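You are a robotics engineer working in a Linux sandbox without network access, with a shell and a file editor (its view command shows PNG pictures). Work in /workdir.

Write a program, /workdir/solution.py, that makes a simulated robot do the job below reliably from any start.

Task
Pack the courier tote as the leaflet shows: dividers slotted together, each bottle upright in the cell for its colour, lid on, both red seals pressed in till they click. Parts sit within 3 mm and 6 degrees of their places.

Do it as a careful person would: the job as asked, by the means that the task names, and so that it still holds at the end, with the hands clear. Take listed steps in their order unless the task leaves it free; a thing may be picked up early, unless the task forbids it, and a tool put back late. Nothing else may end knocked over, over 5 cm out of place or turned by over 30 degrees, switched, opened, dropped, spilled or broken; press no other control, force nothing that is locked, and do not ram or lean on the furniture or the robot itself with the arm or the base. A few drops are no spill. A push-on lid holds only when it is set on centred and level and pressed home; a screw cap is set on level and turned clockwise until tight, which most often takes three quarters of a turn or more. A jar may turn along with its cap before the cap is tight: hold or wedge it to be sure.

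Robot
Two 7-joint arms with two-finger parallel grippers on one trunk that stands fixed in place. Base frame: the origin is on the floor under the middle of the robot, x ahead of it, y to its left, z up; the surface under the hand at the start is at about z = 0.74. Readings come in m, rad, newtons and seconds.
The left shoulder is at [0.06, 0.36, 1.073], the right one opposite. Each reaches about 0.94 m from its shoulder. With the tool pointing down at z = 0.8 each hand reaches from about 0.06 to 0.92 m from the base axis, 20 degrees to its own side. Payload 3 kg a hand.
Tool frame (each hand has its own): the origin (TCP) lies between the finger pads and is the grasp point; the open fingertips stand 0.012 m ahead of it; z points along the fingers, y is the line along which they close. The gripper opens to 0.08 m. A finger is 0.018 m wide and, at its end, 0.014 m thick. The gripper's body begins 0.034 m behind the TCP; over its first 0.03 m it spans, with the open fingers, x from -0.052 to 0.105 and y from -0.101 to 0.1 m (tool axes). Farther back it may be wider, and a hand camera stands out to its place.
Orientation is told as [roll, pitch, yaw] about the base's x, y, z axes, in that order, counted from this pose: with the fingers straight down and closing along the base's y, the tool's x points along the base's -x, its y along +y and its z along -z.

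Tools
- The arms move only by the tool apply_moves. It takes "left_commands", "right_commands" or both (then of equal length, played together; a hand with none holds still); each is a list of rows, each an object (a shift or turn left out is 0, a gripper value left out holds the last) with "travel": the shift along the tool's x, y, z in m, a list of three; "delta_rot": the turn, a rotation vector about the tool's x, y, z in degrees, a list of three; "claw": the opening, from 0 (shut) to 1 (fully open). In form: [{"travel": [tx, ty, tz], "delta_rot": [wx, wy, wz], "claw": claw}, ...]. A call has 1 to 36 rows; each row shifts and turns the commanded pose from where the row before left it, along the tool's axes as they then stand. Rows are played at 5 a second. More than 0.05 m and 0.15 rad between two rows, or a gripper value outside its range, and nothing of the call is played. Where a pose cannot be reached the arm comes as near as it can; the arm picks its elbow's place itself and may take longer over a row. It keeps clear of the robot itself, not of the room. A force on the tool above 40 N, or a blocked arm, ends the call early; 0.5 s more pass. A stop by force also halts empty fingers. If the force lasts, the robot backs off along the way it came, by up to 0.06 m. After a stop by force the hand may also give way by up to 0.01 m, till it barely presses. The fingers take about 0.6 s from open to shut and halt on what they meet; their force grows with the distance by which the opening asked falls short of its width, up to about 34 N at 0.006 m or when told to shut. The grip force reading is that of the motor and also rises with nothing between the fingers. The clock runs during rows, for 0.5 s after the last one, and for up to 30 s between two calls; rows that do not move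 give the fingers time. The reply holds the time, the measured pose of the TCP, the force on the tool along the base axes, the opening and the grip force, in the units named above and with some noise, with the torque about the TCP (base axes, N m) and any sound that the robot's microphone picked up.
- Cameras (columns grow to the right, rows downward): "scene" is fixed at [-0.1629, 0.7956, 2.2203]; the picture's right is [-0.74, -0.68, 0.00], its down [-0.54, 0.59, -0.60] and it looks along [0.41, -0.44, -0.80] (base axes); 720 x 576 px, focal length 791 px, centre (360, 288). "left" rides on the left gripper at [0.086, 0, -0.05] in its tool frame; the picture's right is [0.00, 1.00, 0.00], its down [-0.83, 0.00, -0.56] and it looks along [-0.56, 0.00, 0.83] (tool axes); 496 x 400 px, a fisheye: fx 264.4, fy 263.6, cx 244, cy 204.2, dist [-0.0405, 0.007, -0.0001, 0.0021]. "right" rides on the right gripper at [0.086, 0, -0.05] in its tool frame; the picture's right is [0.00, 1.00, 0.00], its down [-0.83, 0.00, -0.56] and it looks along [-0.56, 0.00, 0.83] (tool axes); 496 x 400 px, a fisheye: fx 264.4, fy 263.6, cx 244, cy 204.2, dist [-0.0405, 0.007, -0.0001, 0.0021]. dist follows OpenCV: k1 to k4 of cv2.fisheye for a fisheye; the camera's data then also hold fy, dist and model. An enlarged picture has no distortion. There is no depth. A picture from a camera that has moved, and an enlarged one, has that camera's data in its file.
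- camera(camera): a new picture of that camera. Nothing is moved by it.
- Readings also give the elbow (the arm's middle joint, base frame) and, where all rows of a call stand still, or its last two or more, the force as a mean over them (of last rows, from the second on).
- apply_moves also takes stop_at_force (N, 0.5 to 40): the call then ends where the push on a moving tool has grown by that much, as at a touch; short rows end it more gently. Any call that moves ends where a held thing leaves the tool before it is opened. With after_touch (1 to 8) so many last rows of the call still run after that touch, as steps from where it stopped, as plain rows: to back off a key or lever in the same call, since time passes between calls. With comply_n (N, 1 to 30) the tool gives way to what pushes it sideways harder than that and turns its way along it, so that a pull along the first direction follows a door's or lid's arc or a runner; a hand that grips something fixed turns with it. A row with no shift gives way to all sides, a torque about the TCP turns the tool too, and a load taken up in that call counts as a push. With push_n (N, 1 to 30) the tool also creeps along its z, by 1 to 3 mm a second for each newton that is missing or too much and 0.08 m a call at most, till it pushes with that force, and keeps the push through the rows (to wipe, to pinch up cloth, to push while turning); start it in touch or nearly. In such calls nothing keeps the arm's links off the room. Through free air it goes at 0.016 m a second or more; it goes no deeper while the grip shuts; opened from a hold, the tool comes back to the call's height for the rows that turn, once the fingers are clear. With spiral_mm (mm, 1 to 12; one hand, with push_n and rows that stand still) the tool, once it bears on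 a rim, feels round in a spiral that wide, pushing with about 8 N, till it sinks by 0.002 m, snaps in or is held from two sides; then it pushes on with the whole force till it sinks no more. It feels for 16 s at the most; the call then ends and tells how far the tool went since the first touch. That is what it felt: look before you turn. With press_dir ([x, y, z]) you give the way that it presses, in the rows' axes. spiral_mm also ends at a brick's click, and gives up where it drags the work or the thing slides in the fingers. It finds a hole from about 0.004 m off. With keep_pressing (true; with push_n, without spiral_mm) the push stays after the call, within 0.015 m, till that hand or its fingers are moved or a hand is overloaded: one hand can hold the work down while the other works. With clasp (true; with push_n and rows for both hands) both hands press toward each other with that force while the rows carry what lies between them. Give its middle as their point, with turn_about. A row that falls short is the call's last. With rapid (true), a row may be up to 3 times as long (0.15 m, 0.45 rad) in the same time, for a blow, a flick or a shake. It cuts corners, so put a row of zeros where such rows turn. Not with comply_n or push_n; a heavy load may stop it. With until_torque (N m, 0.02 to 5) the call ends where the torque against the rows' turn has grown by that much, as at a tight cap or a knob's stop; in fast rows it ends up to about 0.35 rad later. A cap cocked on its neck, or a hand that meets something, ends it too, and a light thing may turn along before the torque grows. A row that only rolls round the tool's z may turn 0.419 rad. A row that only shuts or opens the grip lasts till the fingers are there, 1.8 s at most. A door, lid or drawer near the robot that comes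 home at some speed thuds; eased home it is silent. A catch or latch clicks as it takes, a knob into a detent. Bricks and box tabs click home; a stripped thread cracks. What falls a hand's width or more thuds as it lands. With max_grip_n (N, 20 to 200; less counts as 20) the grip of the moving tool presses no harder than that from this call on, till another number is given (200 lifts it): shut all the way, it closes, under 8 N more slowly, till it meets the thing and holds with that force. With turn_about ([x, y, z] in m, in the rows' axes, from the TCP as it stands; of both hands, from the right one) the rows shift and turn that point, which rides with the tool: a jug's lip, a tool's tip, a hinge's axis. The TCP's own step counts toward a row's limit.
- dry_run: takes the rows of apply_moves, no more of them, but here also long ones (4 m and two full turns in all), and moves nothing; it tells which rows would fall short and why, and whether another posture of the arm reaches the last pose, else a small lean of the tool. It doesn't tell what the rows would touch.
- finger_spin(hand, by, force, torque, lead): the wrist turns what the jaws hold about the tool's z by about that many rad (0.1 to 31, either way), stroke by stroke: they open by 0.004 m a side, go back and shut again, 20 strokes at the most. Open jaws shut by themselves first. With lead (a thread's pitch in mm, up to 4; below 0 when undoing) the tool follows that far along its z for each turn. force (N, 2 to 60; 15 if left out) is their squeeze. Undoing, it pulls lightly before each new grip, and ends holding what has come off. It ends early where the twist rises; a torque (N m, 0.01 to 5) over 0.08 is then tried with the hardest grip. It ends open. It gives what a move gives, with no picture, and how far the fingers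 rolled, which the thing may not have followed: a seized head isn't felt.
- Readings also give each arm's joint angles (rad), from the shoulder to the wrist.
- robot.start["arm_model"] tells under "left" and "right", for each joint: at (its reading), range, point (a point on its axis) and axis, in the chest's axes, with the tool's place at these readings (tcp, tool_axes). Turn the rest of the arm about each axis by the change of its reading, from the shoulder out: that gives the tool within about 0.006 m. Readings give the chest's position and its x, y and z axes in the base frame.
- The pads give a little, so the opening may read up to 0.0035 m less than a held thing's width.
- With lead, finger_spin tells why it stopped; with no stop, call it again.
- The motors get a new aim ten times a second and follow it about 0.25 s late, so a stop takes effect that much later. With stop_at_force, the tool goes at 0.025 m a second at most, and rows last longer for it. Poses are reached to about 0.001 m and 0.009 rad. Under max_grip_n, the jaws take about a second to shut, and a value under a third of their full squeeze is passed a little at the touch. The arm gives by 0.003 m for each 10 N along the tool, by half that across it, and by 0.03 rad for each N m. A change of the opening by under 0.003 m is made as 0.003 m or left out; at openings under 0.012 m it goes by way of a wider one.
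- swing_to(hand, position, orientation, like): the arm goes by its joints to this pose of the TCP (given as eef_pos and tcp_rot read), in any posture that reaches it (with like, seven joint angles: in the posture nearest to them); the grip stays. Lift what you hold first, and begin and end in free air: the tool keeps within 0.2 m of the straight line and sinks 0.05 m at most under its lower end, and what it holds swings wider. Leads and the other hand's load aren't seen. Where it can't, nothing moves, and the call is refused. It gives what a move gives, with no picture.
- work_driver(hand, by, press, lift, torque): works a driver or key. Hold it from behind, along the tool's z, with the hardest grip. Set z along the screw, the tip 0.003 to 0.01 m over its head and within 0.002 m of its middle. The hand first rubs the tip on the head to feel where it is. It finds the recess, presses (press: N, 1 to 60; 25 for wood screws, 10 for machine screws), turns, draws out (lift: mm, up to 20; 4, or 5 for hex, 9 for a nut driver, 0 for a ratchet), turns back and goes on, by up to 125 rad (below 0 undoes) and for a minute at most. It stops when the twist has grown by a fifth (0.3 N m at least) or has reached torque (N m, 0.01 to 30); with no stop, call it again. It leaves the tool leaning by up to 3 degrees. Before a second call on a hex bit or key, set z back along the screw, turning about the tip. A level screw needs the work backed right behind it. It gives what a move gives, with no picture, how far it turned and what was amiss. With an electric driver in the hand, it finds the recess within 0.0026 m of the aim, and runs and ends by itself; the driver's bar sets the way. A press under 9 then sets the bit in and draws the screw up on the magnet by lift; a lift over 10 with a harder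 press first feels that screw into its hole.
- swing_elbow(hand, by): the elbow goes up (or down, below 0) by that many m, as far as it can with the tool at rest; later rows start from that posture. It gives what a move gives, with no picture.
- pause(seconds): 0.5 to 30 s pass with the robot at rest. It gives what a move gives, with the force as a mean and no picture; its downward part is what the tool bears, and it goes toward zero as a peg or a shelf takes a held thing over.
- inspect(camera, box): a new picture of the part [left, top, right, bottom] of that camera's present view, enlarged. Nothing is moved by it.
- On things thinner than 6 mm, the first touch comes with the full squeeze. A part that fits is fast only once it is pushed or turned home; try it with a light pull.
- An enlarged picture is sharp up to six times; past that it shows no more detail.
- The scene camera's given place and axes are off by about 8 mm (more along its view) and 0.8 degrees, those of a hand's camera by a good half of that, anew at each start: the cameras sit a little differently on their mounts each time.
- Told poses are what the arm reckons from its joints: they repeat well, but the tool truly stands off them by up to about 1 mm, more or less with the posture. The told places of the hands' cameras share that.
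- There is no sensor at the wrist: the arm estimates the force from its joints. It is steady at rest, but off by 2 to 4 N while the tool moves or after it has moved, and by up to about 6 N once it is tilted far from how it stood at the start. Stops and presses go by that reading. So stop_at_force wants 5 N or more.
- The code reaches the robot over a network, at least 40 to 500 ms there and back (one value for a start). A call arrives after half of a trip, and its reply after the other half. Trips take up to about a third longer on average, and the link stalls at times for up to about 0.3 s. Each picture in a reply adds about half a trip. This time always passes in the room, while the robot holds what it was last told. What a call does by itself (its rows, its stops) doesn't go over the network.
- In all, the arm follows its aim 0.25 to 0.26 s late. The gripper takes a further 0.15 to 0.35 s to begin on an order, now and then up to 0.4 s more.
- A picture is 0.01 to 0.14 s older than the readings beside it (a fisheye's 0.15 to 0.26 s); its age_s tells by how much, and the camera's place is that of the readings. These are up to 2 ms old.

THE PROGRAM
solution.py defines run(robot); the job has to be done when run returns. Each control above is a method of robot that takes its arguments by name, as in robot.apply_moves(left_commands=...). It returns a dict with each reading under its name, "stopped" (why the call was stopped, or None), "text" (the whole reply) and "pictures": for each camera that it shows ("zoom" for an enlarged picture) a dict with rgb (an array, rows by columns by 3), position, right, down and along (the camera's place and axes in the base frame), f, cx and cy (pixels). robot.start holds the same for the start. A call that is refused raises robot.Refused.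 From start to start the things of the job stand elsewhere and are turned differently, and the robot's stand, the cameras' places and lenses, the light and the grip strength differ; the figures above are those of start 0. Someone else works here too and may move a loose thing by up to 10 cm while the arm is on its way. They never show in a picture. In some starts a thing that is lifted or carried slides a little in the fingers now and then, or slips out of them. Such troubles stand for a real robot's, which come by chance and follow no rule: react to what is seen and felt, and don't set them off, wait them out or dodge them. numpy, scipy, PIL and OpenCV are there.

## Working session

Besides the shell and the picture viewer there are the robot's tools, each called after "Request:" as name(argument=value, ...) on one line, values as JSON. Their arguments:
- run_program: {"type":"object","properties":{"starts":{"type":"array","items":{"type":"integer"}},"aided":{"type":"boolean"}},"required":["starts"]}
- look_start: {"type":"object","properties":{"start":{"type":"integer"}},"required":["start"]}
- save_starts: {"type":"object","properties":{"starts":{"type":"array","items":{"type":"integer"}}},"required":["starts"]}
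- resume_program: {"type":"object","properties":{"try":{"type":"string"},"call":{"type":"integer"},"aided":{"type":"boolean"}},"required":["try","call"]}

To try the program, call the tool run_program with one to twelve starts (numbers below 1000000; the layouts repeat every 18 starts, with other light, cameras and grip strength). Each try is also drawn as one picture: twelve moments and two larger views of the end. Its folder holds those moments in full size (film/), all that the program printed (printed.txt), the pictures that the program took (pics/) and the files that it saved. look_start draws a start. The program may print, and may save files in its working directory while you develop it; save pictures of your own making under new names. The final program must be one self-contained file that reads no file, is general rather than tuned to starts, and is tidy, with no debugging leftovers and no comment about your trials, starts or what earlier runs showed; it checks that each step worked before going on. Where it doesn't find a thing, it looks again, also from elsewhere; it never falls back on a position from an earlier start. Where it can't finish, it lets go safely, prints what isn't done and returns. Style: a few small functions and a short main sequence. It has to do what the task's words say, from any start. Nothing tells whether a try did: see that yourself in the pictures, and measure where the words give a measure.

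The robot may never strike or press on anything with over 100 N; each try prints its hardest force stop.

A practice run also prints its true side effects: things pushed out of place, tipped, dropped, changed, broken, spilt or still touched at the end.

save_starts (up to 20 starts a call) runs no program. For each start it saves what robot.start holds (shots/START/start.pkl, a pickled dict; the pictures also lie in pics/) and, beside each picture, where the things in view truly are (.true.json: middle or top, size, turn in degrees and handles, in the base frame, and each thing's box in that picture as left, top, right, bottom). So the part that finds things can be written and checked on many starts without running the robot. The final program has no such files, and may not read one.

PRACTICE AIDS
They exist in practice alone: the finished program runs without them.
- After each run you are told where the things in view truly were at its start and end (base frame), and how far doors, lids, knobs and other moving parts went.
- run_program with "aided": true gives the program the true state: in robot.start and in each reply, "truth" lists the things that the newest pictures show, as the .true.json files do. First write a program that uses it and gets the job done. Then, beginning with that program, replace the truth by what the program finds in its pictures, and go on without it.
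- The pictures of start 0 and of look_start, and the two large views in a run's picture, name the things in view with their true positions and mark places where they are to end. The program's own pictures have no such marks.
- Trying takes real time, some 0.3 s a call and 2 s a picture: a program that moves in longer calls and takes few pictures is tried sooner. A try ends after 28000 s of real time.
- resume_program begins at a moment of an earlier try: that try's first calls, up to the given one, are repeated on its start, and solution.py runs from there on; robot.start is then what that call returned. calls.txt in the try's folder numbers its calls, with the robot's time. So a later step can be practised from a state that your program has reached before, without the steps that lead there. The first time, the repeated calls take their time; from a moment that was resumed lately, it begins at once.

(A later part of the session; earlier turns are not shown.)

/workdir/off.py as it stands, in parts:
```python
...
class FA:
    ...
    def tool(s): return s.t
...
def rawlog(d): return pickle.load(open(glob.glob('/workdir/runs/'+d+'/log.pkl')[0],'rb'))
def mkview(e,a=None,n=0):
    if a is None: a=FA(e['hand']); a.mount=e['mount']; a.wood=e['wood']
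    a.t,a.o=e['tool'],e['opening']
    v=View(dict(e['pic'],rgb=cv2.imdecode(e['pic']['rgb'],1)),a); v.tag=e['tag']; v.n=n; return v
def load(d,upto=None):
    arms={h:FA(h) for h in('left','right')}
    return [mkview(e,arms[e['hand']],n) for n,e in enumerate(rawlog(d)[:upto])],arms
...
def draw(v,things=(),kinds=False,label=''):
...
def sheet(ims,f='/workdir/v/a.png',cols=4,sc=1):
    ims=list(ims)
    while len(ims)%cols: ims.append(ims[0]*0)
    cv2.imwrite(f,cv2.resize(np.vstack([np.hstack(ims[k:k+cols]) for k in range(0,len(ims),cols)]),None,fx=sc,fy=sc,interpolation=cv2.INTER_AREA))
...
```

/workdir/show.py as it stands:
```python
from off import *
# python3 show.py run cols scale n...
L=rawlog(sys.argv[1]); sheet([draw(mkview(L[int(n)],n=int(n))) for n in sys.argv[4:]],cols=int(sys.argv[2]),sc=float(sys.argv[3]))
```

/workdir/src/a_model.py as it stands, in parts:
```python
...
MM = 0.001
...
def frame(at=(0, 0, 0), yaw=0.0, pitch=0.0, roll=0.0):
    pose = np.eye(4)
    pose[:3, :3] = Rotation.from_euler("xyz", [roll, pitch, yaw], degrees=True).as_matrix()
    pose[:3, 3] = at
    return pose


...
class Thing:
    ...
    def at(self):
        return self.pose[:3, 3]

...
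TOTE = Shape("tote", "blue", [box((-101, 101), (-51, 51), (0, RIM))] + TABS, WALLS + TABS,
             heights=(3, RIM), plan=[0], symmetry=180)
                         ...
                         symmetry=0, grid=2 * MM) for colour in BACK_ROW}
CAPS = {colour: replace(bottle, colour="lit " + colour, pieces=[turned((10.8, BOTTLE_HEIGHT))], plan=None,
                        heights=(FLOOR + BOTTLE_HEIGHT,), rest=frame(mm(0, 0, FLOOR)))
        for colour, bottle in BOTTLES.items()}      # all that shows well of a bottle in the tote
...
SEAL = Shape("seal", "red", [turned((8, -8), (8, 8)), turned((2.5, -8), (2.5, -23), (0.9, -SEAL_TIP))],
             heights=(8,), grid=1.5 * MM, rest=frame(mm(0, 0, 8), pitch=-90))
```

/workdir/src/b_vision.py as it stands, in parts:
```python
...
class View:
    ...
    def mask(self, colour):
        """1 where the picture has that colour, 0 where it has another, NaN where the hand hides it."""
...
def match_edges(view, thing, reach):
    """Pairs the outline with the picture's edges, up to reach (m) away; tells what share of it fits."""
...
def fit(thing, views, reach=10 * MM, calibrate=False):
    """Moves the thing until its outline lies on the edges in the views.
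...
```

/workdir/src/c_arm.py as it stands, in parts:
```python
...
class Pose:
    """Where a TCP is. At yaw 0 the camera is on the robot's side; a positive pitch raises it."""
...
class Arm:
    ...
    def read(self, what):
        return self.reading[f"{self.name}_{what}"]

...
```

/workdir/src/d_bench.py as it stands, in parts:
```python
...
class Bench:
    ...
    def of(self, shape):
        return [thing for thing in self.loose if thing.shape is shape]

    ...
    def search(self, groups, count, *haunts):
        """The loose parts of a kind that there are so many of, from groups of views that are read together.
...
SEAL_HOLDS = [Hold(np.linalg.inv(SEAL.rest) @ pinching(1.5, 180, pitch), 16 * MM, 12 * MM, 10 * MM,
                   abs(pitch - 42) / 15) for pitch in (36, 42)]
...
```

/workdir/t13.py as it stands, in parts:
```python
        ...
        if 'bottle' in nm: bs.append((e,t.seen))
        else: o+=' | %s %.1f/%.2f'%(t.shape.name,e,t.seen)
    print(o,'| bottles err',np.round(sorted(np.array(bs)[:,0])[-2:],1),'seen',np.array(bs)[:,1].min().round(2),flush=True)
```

View /workdir/v/a.png

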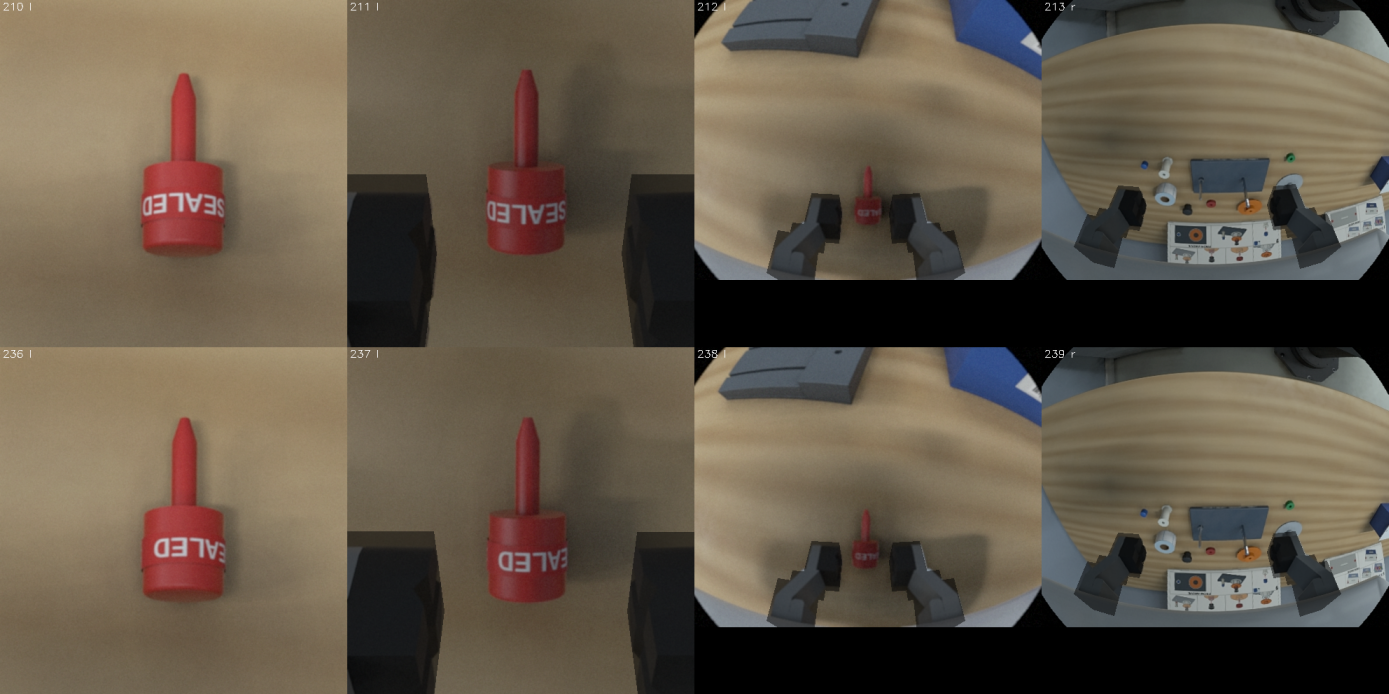

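```bash
cd /workdir && cp solution.py /tmp/solution_011.py && cat > solution.py <<'EOF'
def run(robot):
    keep = lambda r: {k: v for k, v in r.items() if k.startswith('left') and 'joint' not in k}
    print(keep(robot.start))
    r = robot.apply_moves(left_commands=[{"claw": 0}]); print(r["text"]); 
    r = robot.pause(seconds=1); print(keep(r))
    r = robot.apply_moves(left_commands=[{"claw": 0}]); print(keep(r))
    robot.camera(camera="left")
EOF
```

```text
(no output)
```

Request:
resume_program(try="011_start30", call=722, aided=true)

```text
start 30: the program ran to its end; ended at 1222 s after 4 calls; force stops 0; side effects: tote seal is still touched; picture: runs/012_start30/film.png
truly, at the start (base frame, m): courier tote middle [0.678, 0.151, 0.789], turned -93.0 degrees; long divider middle [0.76, 0.413, 0.775], turned -98.0 degrees; short divider middle [0.629, 0.431, 0.775], turned -98.0 degrees; short divider middle [0.673, 0.425, 0.775], turned -98.0 degrees; short divider middle [0.716, 0.419, 0.775], turned -98.0 degrees; green bottle middle [0.574, -0.303, 0.783], turned -168.0 degrees; green bottle middle [0.769, -0.139, 0.783], turned 84.0 degrees; orange bottle middle [0.435, -0.115, 0.783], turned -79.0 degrees; orange bottle middle [0.542, 0.213, 0.783], turned 117.0 degrees; purple bottle middle [0.57, -0.16, 0.783], turned -135.0 degrees; purple bottle middle [0.849, -0.178, 0.783], turned 54.0 degrees; pink bottle middle [0.624, -0.082, 0.783], turned 120.0 degrees; pink bottle middle [0.543, 0.065, 0.783], turned 78.0 degrees; tote lid middle [0.817, 0.114, 0.753], turned -91.0 degrees; red seal middle [0.462, 0.254, 0.748], turned -113.0 degrees; red seal middle [0.495, 0.325, 0.748], turned -174.0 degrees
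truly, at the end (base frame, m): courier tote middle [0.678, 0.151, 0.789], turned -93.0 degrees; tote lid middle [0.678, 0.151, 0.845], turned 87.0 degrees; red seal middle [0.684, 0.264, 0.839], turned 82.0 degrees; red seal middle [0.496, 0.321, 0.748], turned -86.0 degrees; slotted block middle [0.692, 0.402, 0.753], turned -98.0 degrees; guide spool middle [0.61, -0.71, 0.766], turned -90.0 degrees; unwinder base middle [0.66, -0.55, 0.795], turned -90.0 degrees; green bush middle [0.6, -0.39, 0.746], turned -90.0 degrees; narrow label roll middle [0.72, -0.73, 0.76], turned -90.0 degrees
{'left_eef_pos': [0.4835, 0.3198, 0.7703], 'left_tcp_rot': [-0.026, 0.731, -3.042], 'left_wrist_force': [-0.7, -0.9, 1.0], 'left_moment': [0.39, -0.1, -0.13], 'left_gripper_width': 0.028, 'left_gripper_force': 0.1, 'left_elbow': [0.2421, 0.3, 1.3369], 'left hand out of reach, approached as far as the arm can': 'row 3 (row 3: joint 3, 5 at its end (1 is at the shoulder); short by 0.006 m and 0.017 rad)'}
time_s: 1218.6
left_eef_pos: [0.4833, 0.3198, 0.7707]
left_tcp_rot: [-0.026, 0.731, -3.042]
left_wrist_force: [-1.0, -1.1, 2.7]
left_mean force: [-0.86, -0.98, 2.06]
left_moment: [0.47, -0.08, -0.17]
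left_gripper_width: 0.0
left_gripper_force: 25.8
left_joint angles: [-2.705, -0.377, 2.866, 2.552, -2.854, 0.487, 0.019]
left_elbow: [0.242, 0.2999, 1.3379]
right_eef_pos: [0.4031, -0.6005, 1.0419]
right_tcp_rot: [-0.003, 0.002, 0.002]
right_wrist_force: [0.6, 0.5, 0.6]
right_mean force: [0.61, 0.55, 0.61]
right_moment: [-0.06, 0.16, -0.01]
right_gripper_width: 0.08
right_gripper_force: 0.1
right_joint angles: [0.087, -0.452, -0.667, 2.515, -0.328, 1.014, -0.354]
right_elbow: [-0.015, -0.4179, 1.386]
left joints allow a turn about the tool's z of: [3.665, -1.92]
chest position: [-0.0002, 0.0002, 1.0731]
chest axes: [[1.0, 0.0, 0.0], [0.0, 1.0, 0.0], [0.0, 0.0, 1.0]]
{'left_eef_pos': [0.4833, 0.3198, 0.7707], 'left_tcp_rot': [-0.026, 0.731, -3.042], 'left_wrist_force': [-0.7, -1.1, 2.7], 'left_mean force': [-0.73, -1.08, 2.68], 'left_moment': [0.47, -0.08, -0.17], 'left_gripper_width': 0.0, 'left_gripper_force': 25.1, 'left_elbow': [0.242, 0.2999, 1.3379]}
{'left_eef_pos': [0.4833, 0.3198, 0.7707], 'left_tcp_rot': [-0.026, 0.731, -3.042], 'left_wrist_force': [-0.7, -1.0, 2.7], 'left_mean force': [-0.65, -1.08, 2.7], 'left_moment': [0.46, -0.09, -0.18], 'left_gripper_width': 0.0, 'left_gripper_force': 25.7, 'left_elbow': [0.242, 0.2999, 1.3373]}
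```

```bash
cd /workdir && cat > solution.py <<'EOF'
import numpy as np
def run(robot):
    keep = lambda r: {k: v for k, v in r.items() if k.startswith('left') and ('joint' in k or 'pos' in k or 'rot' in k or 'reach' in k or 'elbow' in k) or k in ('time_s','stopped')}
    print(keep(robot.start))
    r = robot.start
    print(robot.dry_run(left_commands=[{"travel": [0.134, 0, 0.148]}])["text"])
    for like in ([0, 0.3, 0, 2.0, 0, 0.5, 0], [0, 0.3, 0, 2.0, 0, 0.5, 2]):
        try:
            r = robot.swing_to(hand="left", position=r["left_eef_pos"], orientation=r["left_tcp_rot"], like=like)
            print(r["text"])
        except robot.Refused as e: print('refused', e)
        print(robot.dry_run(left_commands=[{"travel": [0.134, 0, 0.148]}])["text"])
EOF
python3 -c "
import pickle
s=pickle.load(open('shots/0/start.pkl','rb'))
for k,v in s['arm_model']['left'].items(): print(k,v)
print(s['arm_model']['right']['range'])
"; sed -n 706,718p runs/011_start30/calls.txt
```

```text
at [-0.00314, -0.05201, -0.00279, 2.15932, 0.0, 1.03411, -0.00611]
range [[-2.86234, 2.86234], [-1.72788, 1.72788], [-2.86234, 2.86234], [0.10472, 3.03687], [-2.86234, 2.86234], [-0.57596, 3.12414], [-3.64774, 2.07694]]
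point [[0.06, 0.36, 0.0], [0.06, 0.36, 0.0], [0.0436, 0.3599, 0.3156], [0.1259, 0.3604, 0.3199], [0.4982, 0.3627, 0.1945], [0.4982, 0.3627, 0.1945], [0.5862, 0.3632, 0.0876]]
axis [[0.0, 0.0, -1.0], [-0.0032, 1.0, 0.0], [0.0521, 0.0002, -0.9986], [-0.006, 1.0, -0.0001], [-0.8595, -0.0051, 0.511], [-0.006, 1.0, -0.0002], [-0.0003, 0.0002, 1.0]]
slides [False, False, False, False, False, False, False]
tcp [0.5862, 0.3631, -0.0124]
tool_axes [[-1.0, 0.0001, -0.0003], [0.0001, 1.0, -0.0002], [0.0003, -0.0002, -1.0]]
[[-2.86234, 2.86234], [-1.72788, 1.72788], [-2.86234, 2.86234], [0.10472, 3.03687], [-2.86234, 2.86234], [-0.57596, 3.12414], [-3.64774, 2.07694]]
706 1191.3 s apply_moves
707 1193.5 s apply_moves
708 1195.0 s pause
709 1195.4 s inspect
710 1196.0 s dry_run
711 1197.2 s apply_moves
712 1198.6 s pause
713 1198.9 s inspect
714 1206.4 s apply_moves
715 1207.8 s pause
716 1208.0 s inspect
717 1210.0 s apply_moves
718 1212.0 s apply_moves
```

Request:
resume_program(try="011_start30", call=716, aided=false)

```text
start 30: the program ran to its end; ended at 1213 s after 5 calls; force stops 0; side effects: none; picture: runs/013_start30/film.png
truly, at the start (base frame, m): courier tote middle [0.678, 0.151, 0.789], turned -93.0 degrees; long divider middle [0.76, 0.413, 0.775], turned -98.0 degrees; short divider middle [0.629, 0.431, 0.775], turned -98.0 degrees; short divider middle [0.673, 0.425, 0.775], turned -98.0 degrees; short divider middle [0.716, 0.419, 0.775], turned -98.0 degrees; green bottle middle [0.574, -0.303, 0.783], turned -168.0 degrees; green bottle middle [0.769, -0.139, 0.783], turned 84.0 degrees; orange bottle middle [0.435, -0.115, 0.783], turned -79.0 degrees; orange bottle middle [0.542, 0.213, 0.783], turned 117.0 degrees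; purple bottle middle [0.57, -0.16, 0.783], turned -135.0 degrees; purple bottle middle [0.849, -0.178, 0.783], turned 54.0 degrees; pink bottle middle [0.624, -0.082, 0.783], turned 120.0 degrees; pink bottle middle [0.543, 0.065, 0.783], turned 78.0 degrees; tote lid middle [0.817, 0.114, 0.753], turned -91.0 degrees; red seal middle [0.462, 0.254, 0.748], turned -113.0 degrees; red seal middle [0.495, 0.325, 0.748], turned -174.0 degrees
truly, at the end (base frame, m): courier tote middle [0.678, 0.151, 0.789], turned -93.0 degrees; long divider middle [0.678, 0.151, 0.774], turned -93.0 degrees; short divider middle [0.681, 0.201, 0.774], turned -3.0 degrees; short divider middle [0.678, 0.151, 0.774], turned -3.0 degrees; short divider middle [0.675, 0.101, 0.774], turned -3.0 degrees; green bottle middle [0.698, 0.076, 0.787], turned -38.0 degrees; green bottle middle [0.657, 0.226, 0.787], turned -114.0 degrees; orange bottle middle [0.702, 0.124, 0.787], turned 65.0 degrees; orange bottle middle [0.654, 0.177, 0.787], turned -127.0 degrees; purple bottle middle [0.704, 0.175, 0.787], turned 12.0 degrees; purple bottle middle [0.651, 0.128, 0.787], turned 36.0 degrees; pink bottle middle [0.649, 0.077, 0.787], turned 120.0 degrees; pink bottle middle [0.707, 0.224, 0.787], turned 72.0 degrees; tote lid middle [0.678, 0.151, 0.845], turned 87.0 degrees; red seal middle [0.684, 0.264, 0.839], turned 82.0 degrees; red seal middle [0.495, 0.325, 0.748], turned -174.0 degrees
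{'stopped': None, 'time_s': 1208.0, 'left_eef_pos': [0.4115, 0.3151, 0.8364], 'left_tcp_rot': [0.002, 0.698, -3.032], 'left_joint angles': [-2.002, -0.017, 2.135, 2.808, -2.756, 0.384, -0.164], 'left_elbow': [0.1441, 0.344, 1.388]}
left hand would fall short: row 1 (row 1: joint 3, 5 at its end (1 is at the shoulder); short by 0.038 m and 0.017 rad; another posture of the arm reaches the last pose)
time_s: 1210.7
left_eef_pos: [0.4117, 0.3146, 0.8366]
left_tcp_rot: [0.004, 0.698, -3.032]
left_wrist_force: [-1.2, -0.9, 0.8]
left_moment: [0.32, -0.21, -0.19]
left_gripper_width: 0.0
left_gripper_force: 25.3
left_joint angles: [-1.662, 0.667, 1.456, 2.918, -2.505, 0.744, -1.04]
left_elbow: [0.1232, 0.569, 1.3157]
right_eef_pos: [0.4033, -0.6005, 1.0422]
right_tcp_rot: [-0.003, 0.002, 0.002]
right_wrist_force: [0.4, 1.6, 0.6]
right_moment: [-0.15, 0.1, 0.11]
right_gripper_width: 0.08
right_gripper_force: 0.1
right_joint angles: [0.087, -0.452, -0.667, 2.517, -0.328, 1.014, -0.353]
right_elbow: [-0.0151, -0.418, 1.3859]
chest position: [-0.0002, 0.0002, 1.0731]
chest axes: [[1.0, 0.0, 0.0], [0.0, 1.0, 0.0], [0.0, 0.0, 1.0]]
every row is in reach
time_s: 1212.3
left_eef_pos: [0.4117, 0.3143, 0.8367]
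left_tcp_rot: [0.006, 0.698, -3.03]
left_wrist_force: [-1.5, -1.1, 1.2]
left_moment: [0.43, -0.17, -0.11]
left_gripper_width: 0.0
left_gripper_force: 26.1
left_joint angles: [-1.599, 0.438, 1.501, 2.883, -2.539, 0.609, -0.799]
left_elbow: [0.1379, 0.5019, 1.357]
right_eef_pos: [0.4033, -0.6007, 1.0422]
right_tcp_rot: [-0.003, 0.0, 0.002]
right_wrist_force: [0.8, 1.9, 0.9]
right_moment: [-0.26, 0.15, 0.16]
right_gripper_width: 0.08
right_gripper_force: 0.1
right_joint angles: [0.087, -0.452, -0.667, 2.517, -0.328, 1.014, -0.353]
right_elbow: [-0.0151, -0.418, 1.3859]
chest position: [-0.0002, 0.0001, 1.0731]
chest axes: [[1.0, 0.0, 0.0], [0.0, 1.0, 0.0001], [0.0, -0.0001, 1.0]]
every row is in reach
```

```bash
cd /workdir && cp /tmp/solution_011.py solution.py; F='joint angles\|_elbow\|chest\|joints allow\|_force\|_width\|_moment\|_rot'; grep -v "$F" runs/011_start20/trace.txt | grep -B12 -A14 "did not go in" | cut -c1-220; echo; grep -v "$F" runs/011_start29/trace.txt | grep -B14 -A3 "missed the lid" | cut -c1-220;  echo; grep -v "$F" runs/011_start29/trace.txt | grep -B6 -A3 "met something" | cut -c1-220; python3 show.py 011_start26 3 0.9 122 123 124
```

```text
1376.7 lowered off [-0.6, -0.1, -0.7] [0.22, -0.0, -0.17] F [-0.6, -3.5, 2.1]
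1380.4 plan left seal score 4.39 [508.0, 10.0, 756.4] y-90.0 p42.0 r0.0 -> [679.0, -34.1, 859.0] y-16.2 p-48.0 r0.0
1386.3 measure #197 lid [689.7, 76.5, 832.0] yaw 88.73 moved [0.1, 0.0, 0.0] -0.02 seen 0.97 TRUE tote lid [690.0, 76.0, 845.0] yaw 89.0 tilt 0 z [0.832, 0.859]
1392.4 measure #198 seal [509.7, 12.4, 748.0] yaw 90.40 moved [1.7, 0.4, 0.0] 0.40 seen 0.80 TRUE red seal [510.0, 21.0, 748.0] yaw -2.0 tilt 91 z [0.738, 0.758]
1399.0 measure #199 seal [509.4, 11.1, 748.0] yaw 89.71 moved [-0.2, -1.3, 0.0] -0.69 seen 0.90 TRUE red seal [510.0, 21.0, 748.0] yaw -2.0 tilt 91 z [0.738, 0.758]
1406.1 gripped #200 [509.6, 9.2, 756.4] y-90.4 p42.1 r-0.1 w 14.4 expect [509.6, 21.0, 748.0] top 756.0 TRUE red seal [510.0, 21.0, 748.0] yaw -2.0 tilt 91 z [0.738, 0.758]
1416.7 brought #201 [679.3, -34.2, 898.7] y-16.3 p-48.0 r0.2 w 14.3 expect [687.4, -36.5, 886.9] top 904.9 TRUE red seal [693.0, -38.0, 887.0] yaw 144.0 tilt 1 z [0.869, 0.906]
1422.9   call 779 apply_moves stopped: stopped in row 6 (left hand): the force on the tool changed by as much as was asked; the commanded pose now li []
1422.9 lowered off [-0.4, 0.0, 11.7] [0.06, -0.18, -0.0] F [0.4, -1.3, 3.5]
1440.4 spiral [-0.00069467 -0.00075205  0.00823409] 9, 1.0, 1.5]
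right_mean force: [-1.58, 0.51, 1.35]
the left tool went since the first touch: [-0.0002, -0.0009, -0.0034]
1440.4 NOTE the seal did not go in
1451.4 brought #204 [509.5, 11.1, 803.9] y-91.0 p42.2 r-0.3 w 14.4 expect [509.5, 22.9, 795.5] top 803.5 TRUE red seal [510.0, 21.0, 786.0] yaw 42.0 tilt 65 z [0.769, 0.803]
1456.3   call 789 apply_moves stopped: stopped in row 6 (left hand): the force on the tool changed by as much as was asked; the commanded pose now li []
1456.3 lowered off [0.6, -1.4, 7.8] [0.22, -0.11, 0.23] F [0.8, 0.0, 4.9]
1516.7 stock [('rack', [0.681, 0.407, 0.753], 0.97), ('seal', [0.509, 0.013, 0.748], 0.99)]
1516.7 ===== call 830 press_seal (-113,)
1527.5 measure #224 lid [694.9, 75.8, 832.0] yaw 90.41 moved [0.4, 0.2, 0.0] 0.00 seen 0.96 TRUE tote lid [695.0, 76.0, 845.0] yaw 90.0 tilt 0 z [0.832, 0.859]
1527.5 plan left seal score 4.39 [509.4, 1.1, 756.4] y-90.8 p42.0 r0.0 -> [687.5, -35.1, 859.0] y-14.6 p-48.0 r0.0
1531.7 measure #225 lid [694.8, 75.8, 832.0] yaw 90.39 moved [-0.0, 0.0, 0.0] -0.03 seen 0.96 TRUE tote lid [695.0, 76.0, 845.0] yaw 90.0 tilt 0 z [0.832, 0.859]
1537.8 measure #226 seal [510.1, 2.7, 748.0] yaw 89.45 moved [0.7, -0.5, 0.0] 0.21 seen 0.81 TRUE red seal [510.0, 13.0, 748.0] yaw -2.0 tilt 91 z [0.737, 0.759]
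1544.2 measure #227 seal [509.8, 3.0, 748.0] yaw 88.75 moved [-0.3, 0.3, 0.0] -0.70 seen 0.90 TRUE red seal [510.0, 13.0, 748.0] yaw -2.0 tilt 91 z [0.737, 0.759]
1551.2 gripped #228 [510.2, 0.6, 756.4] y-91.4 p42.1 r-0.1 w 14.8 expect [510.2, 12.9, 748.0] top 756.0 TRUE red seal [510.0, 13.0, 748.0] yaw -3.0 tilt 91 z [0.738, 0.759]
1561.7 brought #229 [687.0, -35.1, 899.0] y-14.6 p-47.7 r0.0 w 14.8 expect [695.1, -37.2, 886.6] top 904.6 TRUE red seal [695.0, -37.0, 887.0] yaw 140.0 tilt 1 z [0.869, 0.905]
1569.1 lowered off [0.6, 0.1, -0.4] [0.12, 0.39, -0.23] F [1.1, -3.0, 2.3]
1577.4 measure #230 lid [695.0, 76.0, 832.0] yaw 90.41 moved [0.2, 0.2, 0.0] 0.03 seen 0.94 TRUE tote lid [695.0, 76.0, 845.0] yaw 90.0 tilt 0 z [0.832, 0.859]

1014.8 ===== call 712 close_lid ()
1014.8 plan right lid score 3.82 [754.9, -30.4, 763.0] y90.2 p0.0 r0.0 -> [423.8, -3.8, 855.0] y149.9 p0.0 r0.0
1018.0 measure #218 tote [424.1, -3.8, 740.0] yaw 149.85 moved [0.3, 0.1, 0.0] -0.03 seen 0.92 TRUE courier tote [423.0, -4.0, 789.0] yaw -30.0 tilt 0 z [0.74, 0.838]
1022.0 measure #219 lid [755.9, -29.3, 740.0] yaw 89.91 moved [1.0, 1.0, 0.0] -0.30 seen 1.00 TRUE tote lid [755.0, -30.0, 753.0] yaw -90.0 tilt 0 z [0.74, 0.767]
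1027.2 measure #220 lid [756.0, -29.3, 740.0] yaw 89.97 moved [0.1, -0.0, 0.0] 0.06 seen 0.76 TRUE tote lid [755.0, -30.0, 753.0] yaw -90.0 tilt 0 z [0.74, 0.767]
1032.7 gripped #221 [756.6, -29.8, 762.6] y89.9 p0.0 r0.2 w 13.7 expect [756.5, -29.3, 756.9] top 767.0 TRUE tote lid [756.0, -30.0, 754.0] yaw -90.0 tilt 0 z [0.74, 0.767]
1035.8   call 730 apply_moves stopped: stopped in row 4 (right hand): the held thing left the tool; the commanded pose is now the measured one []
1035.8 NOTE the part slipped out of the fingers
1074.9 stock [('rack', [0.605, 0.229, 0.753], 0.98), ('lid', [0.766, -0.031, 0.757], 1.03), ('seal', [0.7, 0.371, 0.748], 0.99), ('seal', [0.45, 0.197, 0.748], 0.97)]
1074.9 ===== call 771 close_lid ()
1074.9 plan right lid score 3.04 [765.7, -31.2, 764.6] y1.2 p-12.0 r0.0 -> [423.1, -5.0, 856.6] y59.8 p-12.0 r0.0
1089.4 measure #242 tote [424.3, -4.1, 740.0] yaw 149.79 moved [0.9, 0.3, 0.0] -0.03 seen 1.00 TRUE courier tote [423.0, -4.0, 789.0] yaw -30.0 tilt 0 z [0.74, 0.838]
1093.3 measure #243 lid [768.0, -30.9, 740.0] yaw 90.77 moved [1.6, 0.3, 0.0] -0.46 seen 0.99 TRUE tote lid [766.0, -30.0, 753.0] yaw -89.0 tilt 0 z [0.74, 0.767]
1098.1 measure #244 lid [767.9, -31.0, 740.0] yaw 90.79 moved [-0.1, -0.1, 0.0] 0.01 seen 0.96 TRUE tote lid [766.0, -30.0, 753.0] yaw -89.0 tilt 0 z [0.74, 0.767]
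1104.3 NOTE the fingers missed the lid
1141.2 stock [('rack', [0.605, 0.229, 0.753], 0.97), ('lid', [0.767, -0.031, 0.757], 1.0), ('seal', [0.449, 0.196, 0.748], 0.95), ('seal', [0.704, 0.372, 0.748], 0.85)]
1141.2 ===== call 827 close_lid ()
1141.2 plan right lid score 3.17 [766.7, -31.4, 763.0] y91.2 p0.0 r0.0 -> [423.2, -4.8, 855.0] y149.9 p0.0 r0.0

 763.8 measure #161 tote [422.9, -4.5, 740.0] yaw 150.00 moved [0.0, -0.0, 0.0] 0.00 seen 0.99 TRUE courier tote [423.0, -4.0, 789.0] yaw -30.0 tilt 0 z [0.74, 0.838]
 763.8 measure #161 green bottle [350.8, 10.7, 744.0] yaw 0.18 moved [5.3, -0.7, 0.0] 0.00 seen 0.50 TRUE green bottle [346.0, 12.0, 787.0] yaw 7.0 tilt 0 z [0.744, 0.831]
 763.8 off_centre [-5.4  0.7  0. ]
 763.8 plan left green bottle score 3.48 [355.6, 12.0, 833.0] y-164.8 p0.0 r0.0 -> [355.6, 12.0, 833.0] y-164.8 p0.0 r0.0
 767.6 measure #162 tote [422.4, -4.9, 740.0] yaw 150.05 moved [-0.6, -0.4, 0.0] 0.05 seen 0.78 TRUE courier tote [423.0, -4.0, 789.0] yaw -30.0 tilt 0 z [0.74, 0.838]
 773.5   call 538 apply_moves stopped: stopped in row 6 (left hand): the force on the tool changed by as much as was asked; the commanded pose now li []
 773.5 NOTE the hand met something on its way to the green bottle
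 816.2 stock [('rack', [0.605, 0.229, 0.753], 0.97), ('lid', [0.755, -0.03, 0.757], 1.0), ('pink bottle', [0.488, -0.328, 0.804], 0.91), ('purple bottle', [0.673, -0.279, 0.804], 1.02), ('orange bottle', [0.63, 0.002, 0.
 816.2 ===== call 577 pack_bottle ('green', 75.0, 25.0)
 831.5 measure #181 tote [422.3, -4.4, 740.0] yaw 149.99 moved [-1.0, -0.1, 0.0] 0.08 seen 0.99 TRUE courier tote [423.0, -4.0, 789.0] yaw -30.0 tilt 0 z [0.74, 0.838]
```

View /workdir/v/a.png

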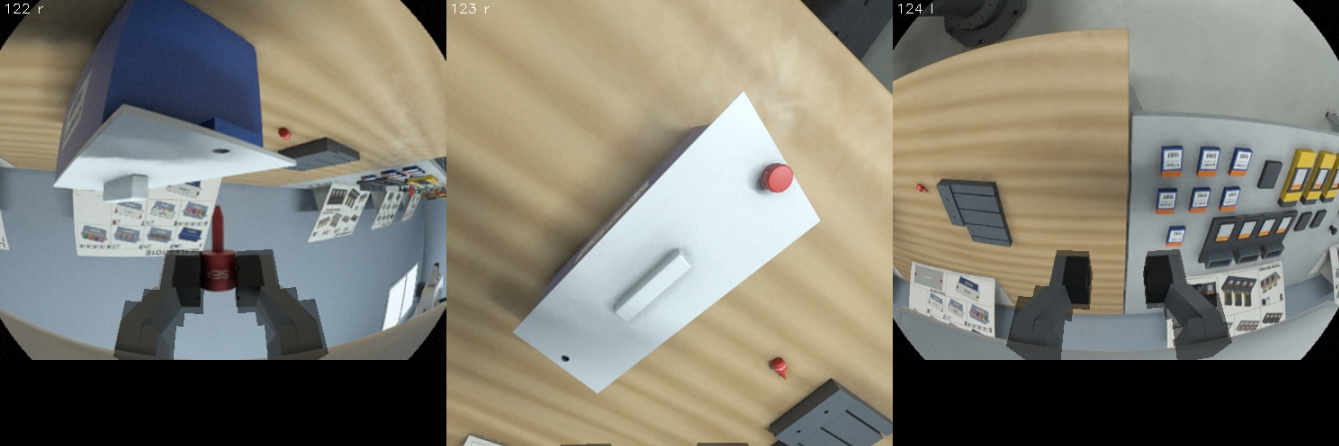

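```bash
cd /workdir && grep -c spiral runs/01[01]_start*/trace.txt | grep -v ":0"; cat > t21.py <<'EOF'
from off import *
L=rawlog('011_start29'); v=[mkview(L[k],n=k) for k in (243,244,245,246)]
for x in v: print(x.n, x.arm.name, Pose.of(x.tool), x.arm.o)
L=rawlog('011_start26'); w=mkview(L[123],n=123)
L=rawlog('011_start20'); u=[mkview(L[k],n=k) for k in (200,201,229)]
sheet([draw(x) for x in v]+[draw(w,kinds=True)]+[draw(x) for x in u],sc=0.75)
EOF
python3 t21.py
```

```text
runs/011_start20/trace.txt:1
runs/011_start28/trace.txt:1
243 right Pose(at=array([ 0.7079, -0.0325,  0.957 ]), yaw=np.float64(1.0886198107485683), pitch=np.float64(-10.198648753328662), roll=np.float64(0.171887338539247)) 0.0794
244 right Pose(at=array([ 0.7657, -0.032 ,  0.8344]), yaw=np.float64(1.2032113697747346), pitch=np.float64(-11.860226359208033), roll=np.float64(-0.057295779513082276)) 0.0794
245 left Pose(at=array([0.4007, 0.6004, 1.0386]), yaw=np.float64(-0.17188733853924273), pitch=np.float64(0.11459155902616475), roll=np.float64(-0.28647889756541156)) 0.08
246 right Pose(at=array([ 0.7652, -0.0334,  0.8013]), yaw=np.float64(0.5729577951308187), pitch=np.float64(-11.917522138721122), roll=np.float64(-0.11459155902616465)) 0.08
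```

View /workdir/v/a.png

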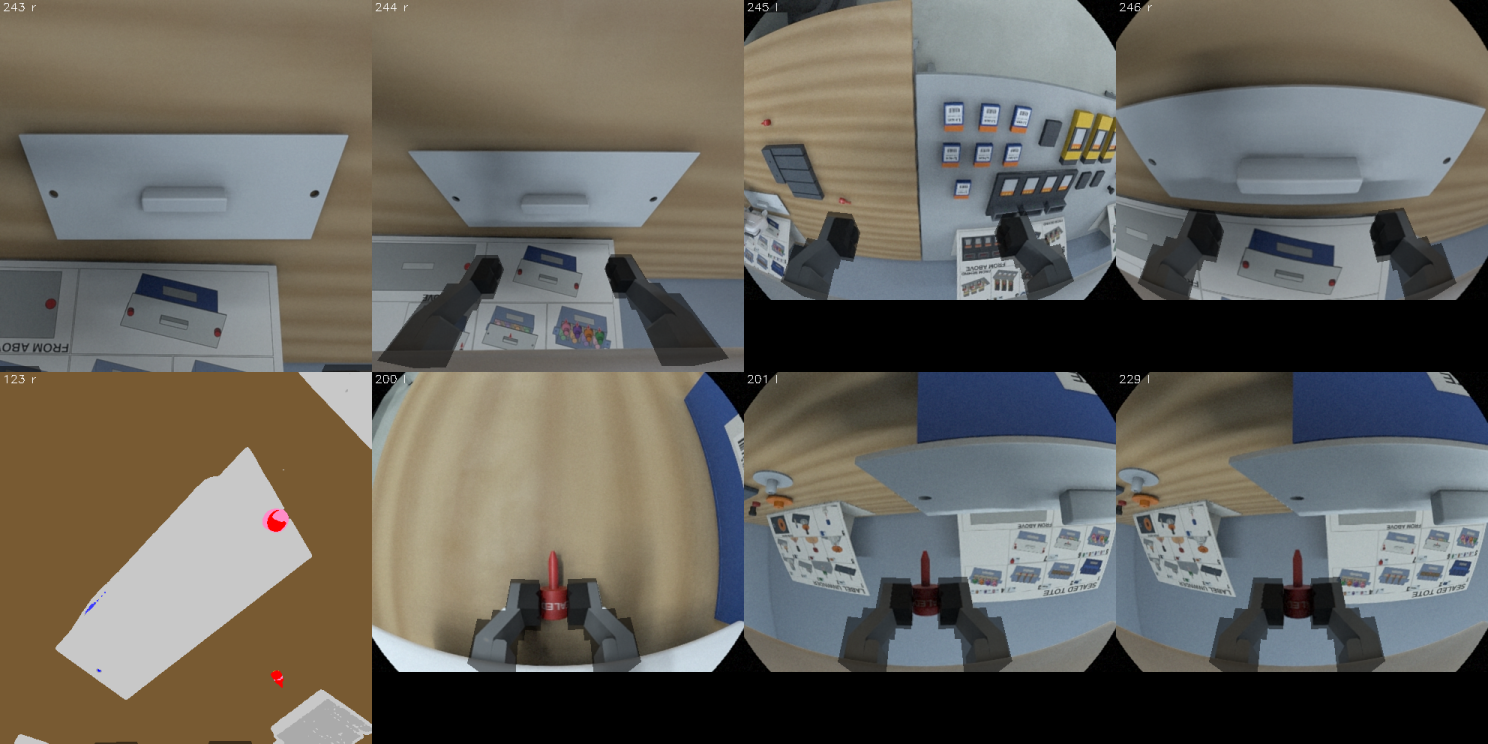

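```bash
cd /workdir && grep -v 'joint angles\|_elbow\|chest\|joints allow\|_force\|_width\|_moment\|_rot' runs/011_start28/trace.txt | grep -B5 -A5 spiral | cut -c1-220; cat > t22.py <<'EOF'
from off import *
import re,ast
res=[]
for d in sorted(glob.glob('runs/01[01]_start*')):
    L=None; hold=None
    for l in open(d+'/trace.txt'):
        m=re.search(r'(gripped|brought) #(\d+) \[.*?\] y(\S+) p(\S+) r\S+ w \S+ expect (\[.*?\]) top (\S+) TRUE red seal (\[.*?\])',l)
        if not m: continue
        p=float(m[4])
        if m[1]=='gripped': hold=min(SEAL_HOLDS,key=lambda h:abs(Pose.of(SEAL.rest@h.tool).pitch-p)); continue
        if p>-40: continue
        if L is None: L=rawlog(d.split('/')[1])
        v=mkview(L[int(m[2])],n=int(m[2]))
        part=v.tool@np.linalg.inv(hold.tool); t=Thing(SEAL,part); e=np.array(ast.literal_eval(m[5]))/1000
        t.pose=frame(e-t.middle)@t.pose; t.spread=(0.01,0.01,0.01,0,0,0)
        fit(t,[v],8*MM); tr=np.array(ast.literal_eval(m[7]))/1000
        R=frame(yaw=float(m[3]))[:3,:3]
        print(d[5:],m[2],'true',np.round((tr-e)@R*1000,1),'fit',np.round((t.middle-e)@R*1000,1),'%.2f'%t.seen)
EOF
python3 t22.py
```

```text
1036.8 measure #129 seal [457.9, -132.6, 748.0] yaw 88.70 moved [-0.1, 0.1, 0.0] -0.07 seen 0.97 TRUE red seal [458.0, -123.0, 748.0] yaw -179.0 tilt 91 z [0.738, 0.758]
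1043.9 gripped #130 [458.1, -134.5, 756.5] y-90.4 p42.1 r0.7 w 14.9 expect [458.2, -122.7, 748.0] top 756.0 TRUE red seal [458.0, -123.0, 749.0] yaw 180.0 tilt 91 z [0.738, 0.76]
1054.3 brought #131 [634.2, 16.3, 898.1] y-128.6 p-47.9 r-0.5 w 14.9 expect [628.8, 9.7, 886.2] top 904.3 TRUE red seal [630.0, 11.0, 886.0] yaw 77.0 tilt 1 z [0.868, 0.905]
1061.3   call 584 apply_moves stopped: stopped in row 11 (left hand): the force on the tool changed by as much as was asked; the commanded pose now l []
1061.3 lowered off [-0.0, 0.1, 3.7] [0.22, -0.13, 0.11] F [1.4, -2.0, -2.7]
1079.3 spiral [ 0.00359706  0.00068668 -0.00298091] [-0.4, -0.6, 0.2]
right_mean force: [-0.13, -0.01, 0.82]
the left tool went since the first touch: [0.0037, 0.0009, 0.0001]
1089.2 measure #132 lid [530.2, 56.6, 832.0] yaw 156.66 moved [4.7, 1.0, 0.0] 0.51 seen 0.98 TRUE tote lid [529.0, 57.0, 845.0] yaw 157.0 tilt 0 z [0.832, 0.859]
1100.2   call 594 apply_moves stopped: stopped in row 13 (left hand): the force on the tool changed by as much as was asked; the commanded pose now l []
1100.2 pressed off [0.7, -0.0, 1.8] [0.0, 0.0, -0.11] F [-0.1, 0.7, 1.7]
010_start18 124 true [ 0.8 -0.1  0.5] fit [-0.   0.2 -0.7] 0.97
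010_start18 159 true [-0.2  0.2 -1.6] fit [ 0.7  0.5 -0.2] 1.00
010_start19 113 true [-1.  -0.8 -0.8] fit [ 0.7 -1.  -0.2] 0.86
010_start19 127 true [-0.2 -0.9 -0.8] fit [ 0.8 -1.8 -0.3] 0.94
010_start22 120 true [ 0.2 -0.  -0.2] fit [ 0.3 -1.8 -0.1] 1.10
010_start28 124 true [-0.7 -0.3 -0.2] fit [0.  0.6 0.2] 0.94
010_start28 138 true [-0.4 -0.5 -0.1] fit [-0.1  0.  -0. ] 0.86
010_start31 115 true [ 0.9 -0.9  0.5] fit [ 0.5 -0.2  0.4] 0.89
010_start31 123 true [-1.  -1.4 -0.2] fit [ 1.4 -0.6  0.6] 0.89
010_start32 120 true [-1.  -0.  -0.3] fit [-0.3  0.7 -0.2] 0.97
010_start32 151 true [-0.7  0.7 -0.5] fit [-2.  -0.1 -1.4] 0.81
010_start33 122 true [-0.5 -0.3  0.7] fit [-0.7  0.1  0.2] 0.91
010_start33 136 true [-0.7 -0.6  0.6] fit [-0.7 -1.2  0.2] 0.91
010_start34 144 true [-1.9 -0.5 -0.7] fit [-3.5 -0.8 -1.1] 0.86
011_start20 190 true [ 0.  -0.3 -0.4] fit [-0.2 -0.5 -0.2] 0.83
011_start20 201 true [5.8 0.1 0.1] fit [5.8 0.2 0.4] 0.89
011_start20 229 true [-0.1  0.2  0.4] fit [-0.1  0.3  0.4] 0.86
011_start21 155 true [0.1 0.2 0.6] fit [ 0.3 -0.8 -0.6] 0.89
011_start21 166 true [-0.7  0.1  0.2] fit [-0.   0.   0.2] 0.79
011_start23 175 true [0.4 0.7 0.7] fit [-0.2  1.2 -0.6] 0.86
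011_start23 182 true [ 1.2  0.4 -0.4] fit [ 1.7  0.3 -0.3] 0.97
011_start24 141 true [-0.7 -0.4  0.5] fit [-2.4 -0.3 -1. ] 0.78
011_start24 228 true [ 0.4 -0.4  0.5] fit [ 0.2 -0.   0.4] 0.86
011_start25 164 true [-0.5  0.3  0.4] fit [-0.5  0.2 -0.2] 0.86
011_start25 175 true [-0.6  0.2 -1. ] fit [-0.7 -0.2 -1.2] 0.81
011_start26 122 true [ 0.3 -0.1 -2.9] fit [-0.5 -0.9 -4. ] 0.94
011_start26 153 true [ 0.4 -0.4 -0.3] fit [ 0.3 -0.3 -0.4] 0.89
011_start28 120 true [ 0.2 -0.2 -0.4] fit [ 0.9 -0.3 -0.3] 0.86
011_start28 131 true [-1.8  0.1 -0.2] fit [-1.2 -0.   0.1] 0.89
011_start29 280 true [-0.4  0.2 -0.3] fit [ 0.3 -0.5 -0.6] 0.84
011_start29 291 true [-1.1  0.4 -0.1] fit [-0.5 -0.5 -1.1] 0.82
011_start30 206 true [-0.3 -0.6 -0.4] fit [ 0.2 -0.3 -0.9] 0.86
011_start34 104 true [-0.4 -0.5 -2.5] fit [-2.1 -0.5 -2.2] 0.84
011_start34 115 true [ 0.1  0.3 -2.7] fit [ 0.  -0.3 -1.8] 0.86
011_start35 159 true [-1.9 -0.2 -2.5] fit [-0.7  0.3 -3.1] 1.00
011_start35 170 true [-0.   0.3  0.8] fit [-1.8 -0.6 -0.1] 0.77
```

```bash
cd /workdir && cat t20.py; cat > t23.py <<'EOF'
from off import *
import re,ast
res=[];ims=[]
for d in sorted(glob.glob('runs/011_start*')+glob.glob('runs/010_start*')):
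    T=open(d+'/trace.txt').read()
    m=re.search(r'close_lid.*?measure #(\d+) tote (\[.*?\]) yaw (\S+)',T,re.S)
    if not m: continue
    L=rawlog(d.split('/')[1]); e=L[int(m[1])]; v=mkview(e,n=int(m[1]))
    tote=fit(Thing(TOTE,frame(np.array(ast.literal_eval(m[2]))/1000,float(m[3]))),[v],4*MM)
    tt=[t for t in e['truth'] if 'courier' in t['name']][0]; off=np.array(tt['centre'][:2])-tote.at[:2]
    row=[];caps=[]
    for t in e['truth']:
        if 'bottle' in t['name'] and t['name'].split()[0] in CAPS and np.linalg.norm(np.subtract(t['centre'][:2],tt['centre'][:2]))<0.09:
            c=Thing(CAPS[t['name'].split()[0]],frame([t['centre'][0]+0.002,t['centre'][1]-0.002,0.744])); fit(c,[v],8*MM)
            s3=match_edges(v,c,3*MM)[1]; err=(c.at[:2]+off-t['centre'][:2])*1000
            row.append('%s %.1f/%.2f'%(t['name'][:2],np.linalg.norm(err),s3)); res.append((*(err@frame(yaw=Pose.of(v.tool).yaw)[:2,:2]),s3)); caps.append(c)
    print(d[5:],'p%.0f'%Pose.of(v.tool).pitch,' '.join(row)); ims.append(draw(v,caps))
res=np.array(res); print(res.mean(0),res.std(0),res.min(0),res.max(0))
sheet(ims[:8],sc=0.8)
EOF
sed -i 's/turned((10.8, BOTTLE_HEIGHT))/turned((10.65, BOTTLE_HEIGHT))/' src/a_model.py; python3 t23.py
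```

```text
from t19 import *
C=list(cases('011')); R={}; logs={}; ims=[]
for run,n,tote,c,at,s,tr in C:
    if run not in logs: logs={run:rawlog(run)}
    v=mkview(logs[run][n],n=n); p=apply(np.linalg.inv(tote.pose),tr)[:2]; cell=(np.floor(p/.05)+.5)*.05
    th=fit(Thing(CAPS[c],tote.pose@frame((*cell,.004))),[v],8*MM); s2=match_edges(v,th,3*MM)[1]
    pts,px,nn=outline(v,th); sh,f=find_edges(v,v.mask(th.shape.colour),px,nn,3); sc=v.lens['f']/np.linalg.norm(v.local(th.middle))
    R.setdefault(c,[]).append([s2,np.linalg.norm((th.at-tr)[:2])*1000,np.median(sh[f])/sc*1000,np.linalg.norm(apply(np.linalg.inv(tote.pose),th.at)[:2]-cell)*1000])
    if s2<0.75 or R[c][-1][1]>1.8:
        x,y=np.int32(v.project(th.middle)); im=cv2.copyMakeBorder(draw(v,[th]),60,60,60,60,0)[y:y+120,x:x+120]; im=cv2.resize(im,(248,248)); cv2.putText(im,'%s %d %.2f %.1f'%(run[9:],n,s2,R[c][-1][1]),(3,14),0,.5,(255,255,255)); ims.append(im)
for c in R: print(c,len(R[c]),'seen',np.percentile(np.array(R[c])[:,0],[0,10,50]).round(2),'err',np.percentile(np.array(R[c])[:,1],[50,90,100]).round(1),'dr',np.median(np.array(R[c])[:,2]).round(2),'off',np.percentile(np.array(R[c])[:,3],[50,90,100]).round(1))
if ims: sheet(ims[:12],cols=6)
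010_start18 p-0 gr 0.3/1.00 gr 0.7/1.00 or 0.7/1.00 or 0.4/1.00 pu 0.2/1.00 pu 0.4/1.00 pi 0.3/1.00 pi 0.1/1.00
010_start19 p10 gr 0.2/1.00 gr 0.3/1.00 or 0.5/1.00 or 0.3/1.00 pu 0.4/1.00 pu 0.7/1.00 pi 0.4/1.00 pi 0.4/1.00
010_start22 p25 gr 0.3/1.00 gr 0.4/1.00 or 0.7/0.78 or 0.5/1.00 pu 0.3/1.00 pu 0.4/1.00 pi 0.8/1.00 pi 0.7/1.00
010_start28 p0 gr 0.8/1.00 gr 0.4/1.00 or 0.4/1.00 or 0.3/1.00 pu 0.7/1.00 pu 1.0/1.00 pi 0.4/1.00 pi 1.0/1.00
010_start31 p5 gr 0.8/1.00 gr 0.0/1.00 or 1.0/1.00 or 0.7/1.00 pu 0.8/1.00 pu 0.1/1.00 pi 0.6/1.00 pi 0.3/1.00
010_start32 p25 gr 0.6/1.00 gr 0.3/1.00 or 0.8/1.00 or 0.7/1.00 pu 0.2/1.00 pu 0.1/0.97 pi 0.2/1.00 pi 0.3/0.88
010_start33 p-0 gr 1.0/1.00 gr 0.7/1.00 or 1.1/1.00 or 1.0/1.00 pu 0.9/1.00 pu 1.0/1.00 pi 1.1/1.00 pi 0.8/1.00
010_start34 p0 gr 0.8/1.00 gr 0.4/1.00 or 0.7/1.00 or 0.6/1.00 pu 0.7/1.00 pu 0.3/1.00 pi 0.8/1.00 pi 0.3/1.00
011_start20 p10 gr 1.1/1.00 gr 0.1/1.00 or 0.2/1.00 or 0.8/1.00 pu 0.6/1.00 pu 0.6/1.00 pi 0.1/1.00 pi 0.3/1.00
011_start21 p25 gr 0.3/1.00 gr 0.6/1.00 or 0.6/1.00 or 0.7/1.00 pu 0.5/1.00 pu 0.8/1.00 pi 0.6/1.00 pi 0.1/1.00
011_start23 p-0 gr 0.3/1.00 gr 0.7/1.00 or 1.3/1.00 or 1.3/1.00 pu 1.4/1.00 pu 1.2/1.00 pi 0.9/1.00 pi 0.6/1.00
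011_start24 p-10 gr 0.3/0.97 gr 0.5/1.00 or 0.6/1.00 or 0.5/0.66 pu 0.4/1.00 pu 0.2/1.00 pi 0.5/1.00 pi 0.4/1.00
011_start25 p5 gr 0.6/1.00 gr 0.8/1.00 or 0.4/1.00 or 0.5/1.00 pu 0.7/1.00 pu 0.7/1.00 pi 0.6/1.00 pi 0.7/1.00
011_start26 p-10 gr 0.5/1.00 gr 1.0/1.00 or 0.8/0.97 or 0.6/1.00 pu 0.1/1.00 pu 0.4/1.00 pi 0.5/1.00 pi 0.7/1.00
011_start28 p-0 gr 0.2/1.00 gr 0.6/1.00 or 0.4/1.00 or 0.5/1.00 pu 0.6/1.00 pu 0.3/1.00 pi 0.9/1.00 pi 0.5/1.00
011_start29 p0 gr 0.3/1.00 gr 0.4/1.00 or 0.7/0.28 or 0.8/0.53 pu 0.8/1.00 pu 0.4/1.00 pi 0.3/1.00 pi 0.6/1.00
011_start30 p10 gr 0.6/1.00 gr 0.2/1.00 or 0.2/1.00 or 0.6/1.00 pu 0.5/1.00 pu 0.7/1.00 pi 0.3/1.00 pi 0.3/1.00
011_start34 p0 gr 0.6/1.00 gr 0.7/1.00 or 1.2/1.00 or 0.4/1.00 pu 0.7/1.00 pu 0.6/1.00 pi 0.3/1.00 pi 0.8/1.00
011_start35 p25 gr 0.7/1.00 gr 1.1/1.00 or 1.2/1.00 or 0.1/1.00 pu 1.0/1.00 pu 0.7/1.00 pi 1.0/1.00 pi 0.9/1.00
[-0.14824575  0.11860703  0.9870477 ] [0.47617007 0.3884065  0.07675142] [-1.20886698 -0.78410344  0.28125   ] [1.22772477 0.97149345 1.        ]
```

```bash
cd /workdir && cat > t24.py <<'EOF'
from off import *
import re,ast
ims=[]
for run in ('011_start29','011_start24','010_start22'):
    T=open('runs/'+run+'/trace.txt').read()
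    m=re.search(r'close_lid.*?measure #(\d+) tote (\[.*?\]) yaw (\S+)',T,re.S)
    e=rawlog(run)[int(m[1])]; v=mkview(e,n=int(m[1]))
    ims+=[draw(v),draw(v,kinds=True),cv2.copyMakeBorder(np.uint8(np.nan_to_num(v.mask('lit orange'))[...,None]*[255,255,255]),0,496-v.level.shape[0],0,0,0)]
sheet(ims,cols=3,sc=0.8)
EOF
python3 t24.py
```

```text
(no output)
```

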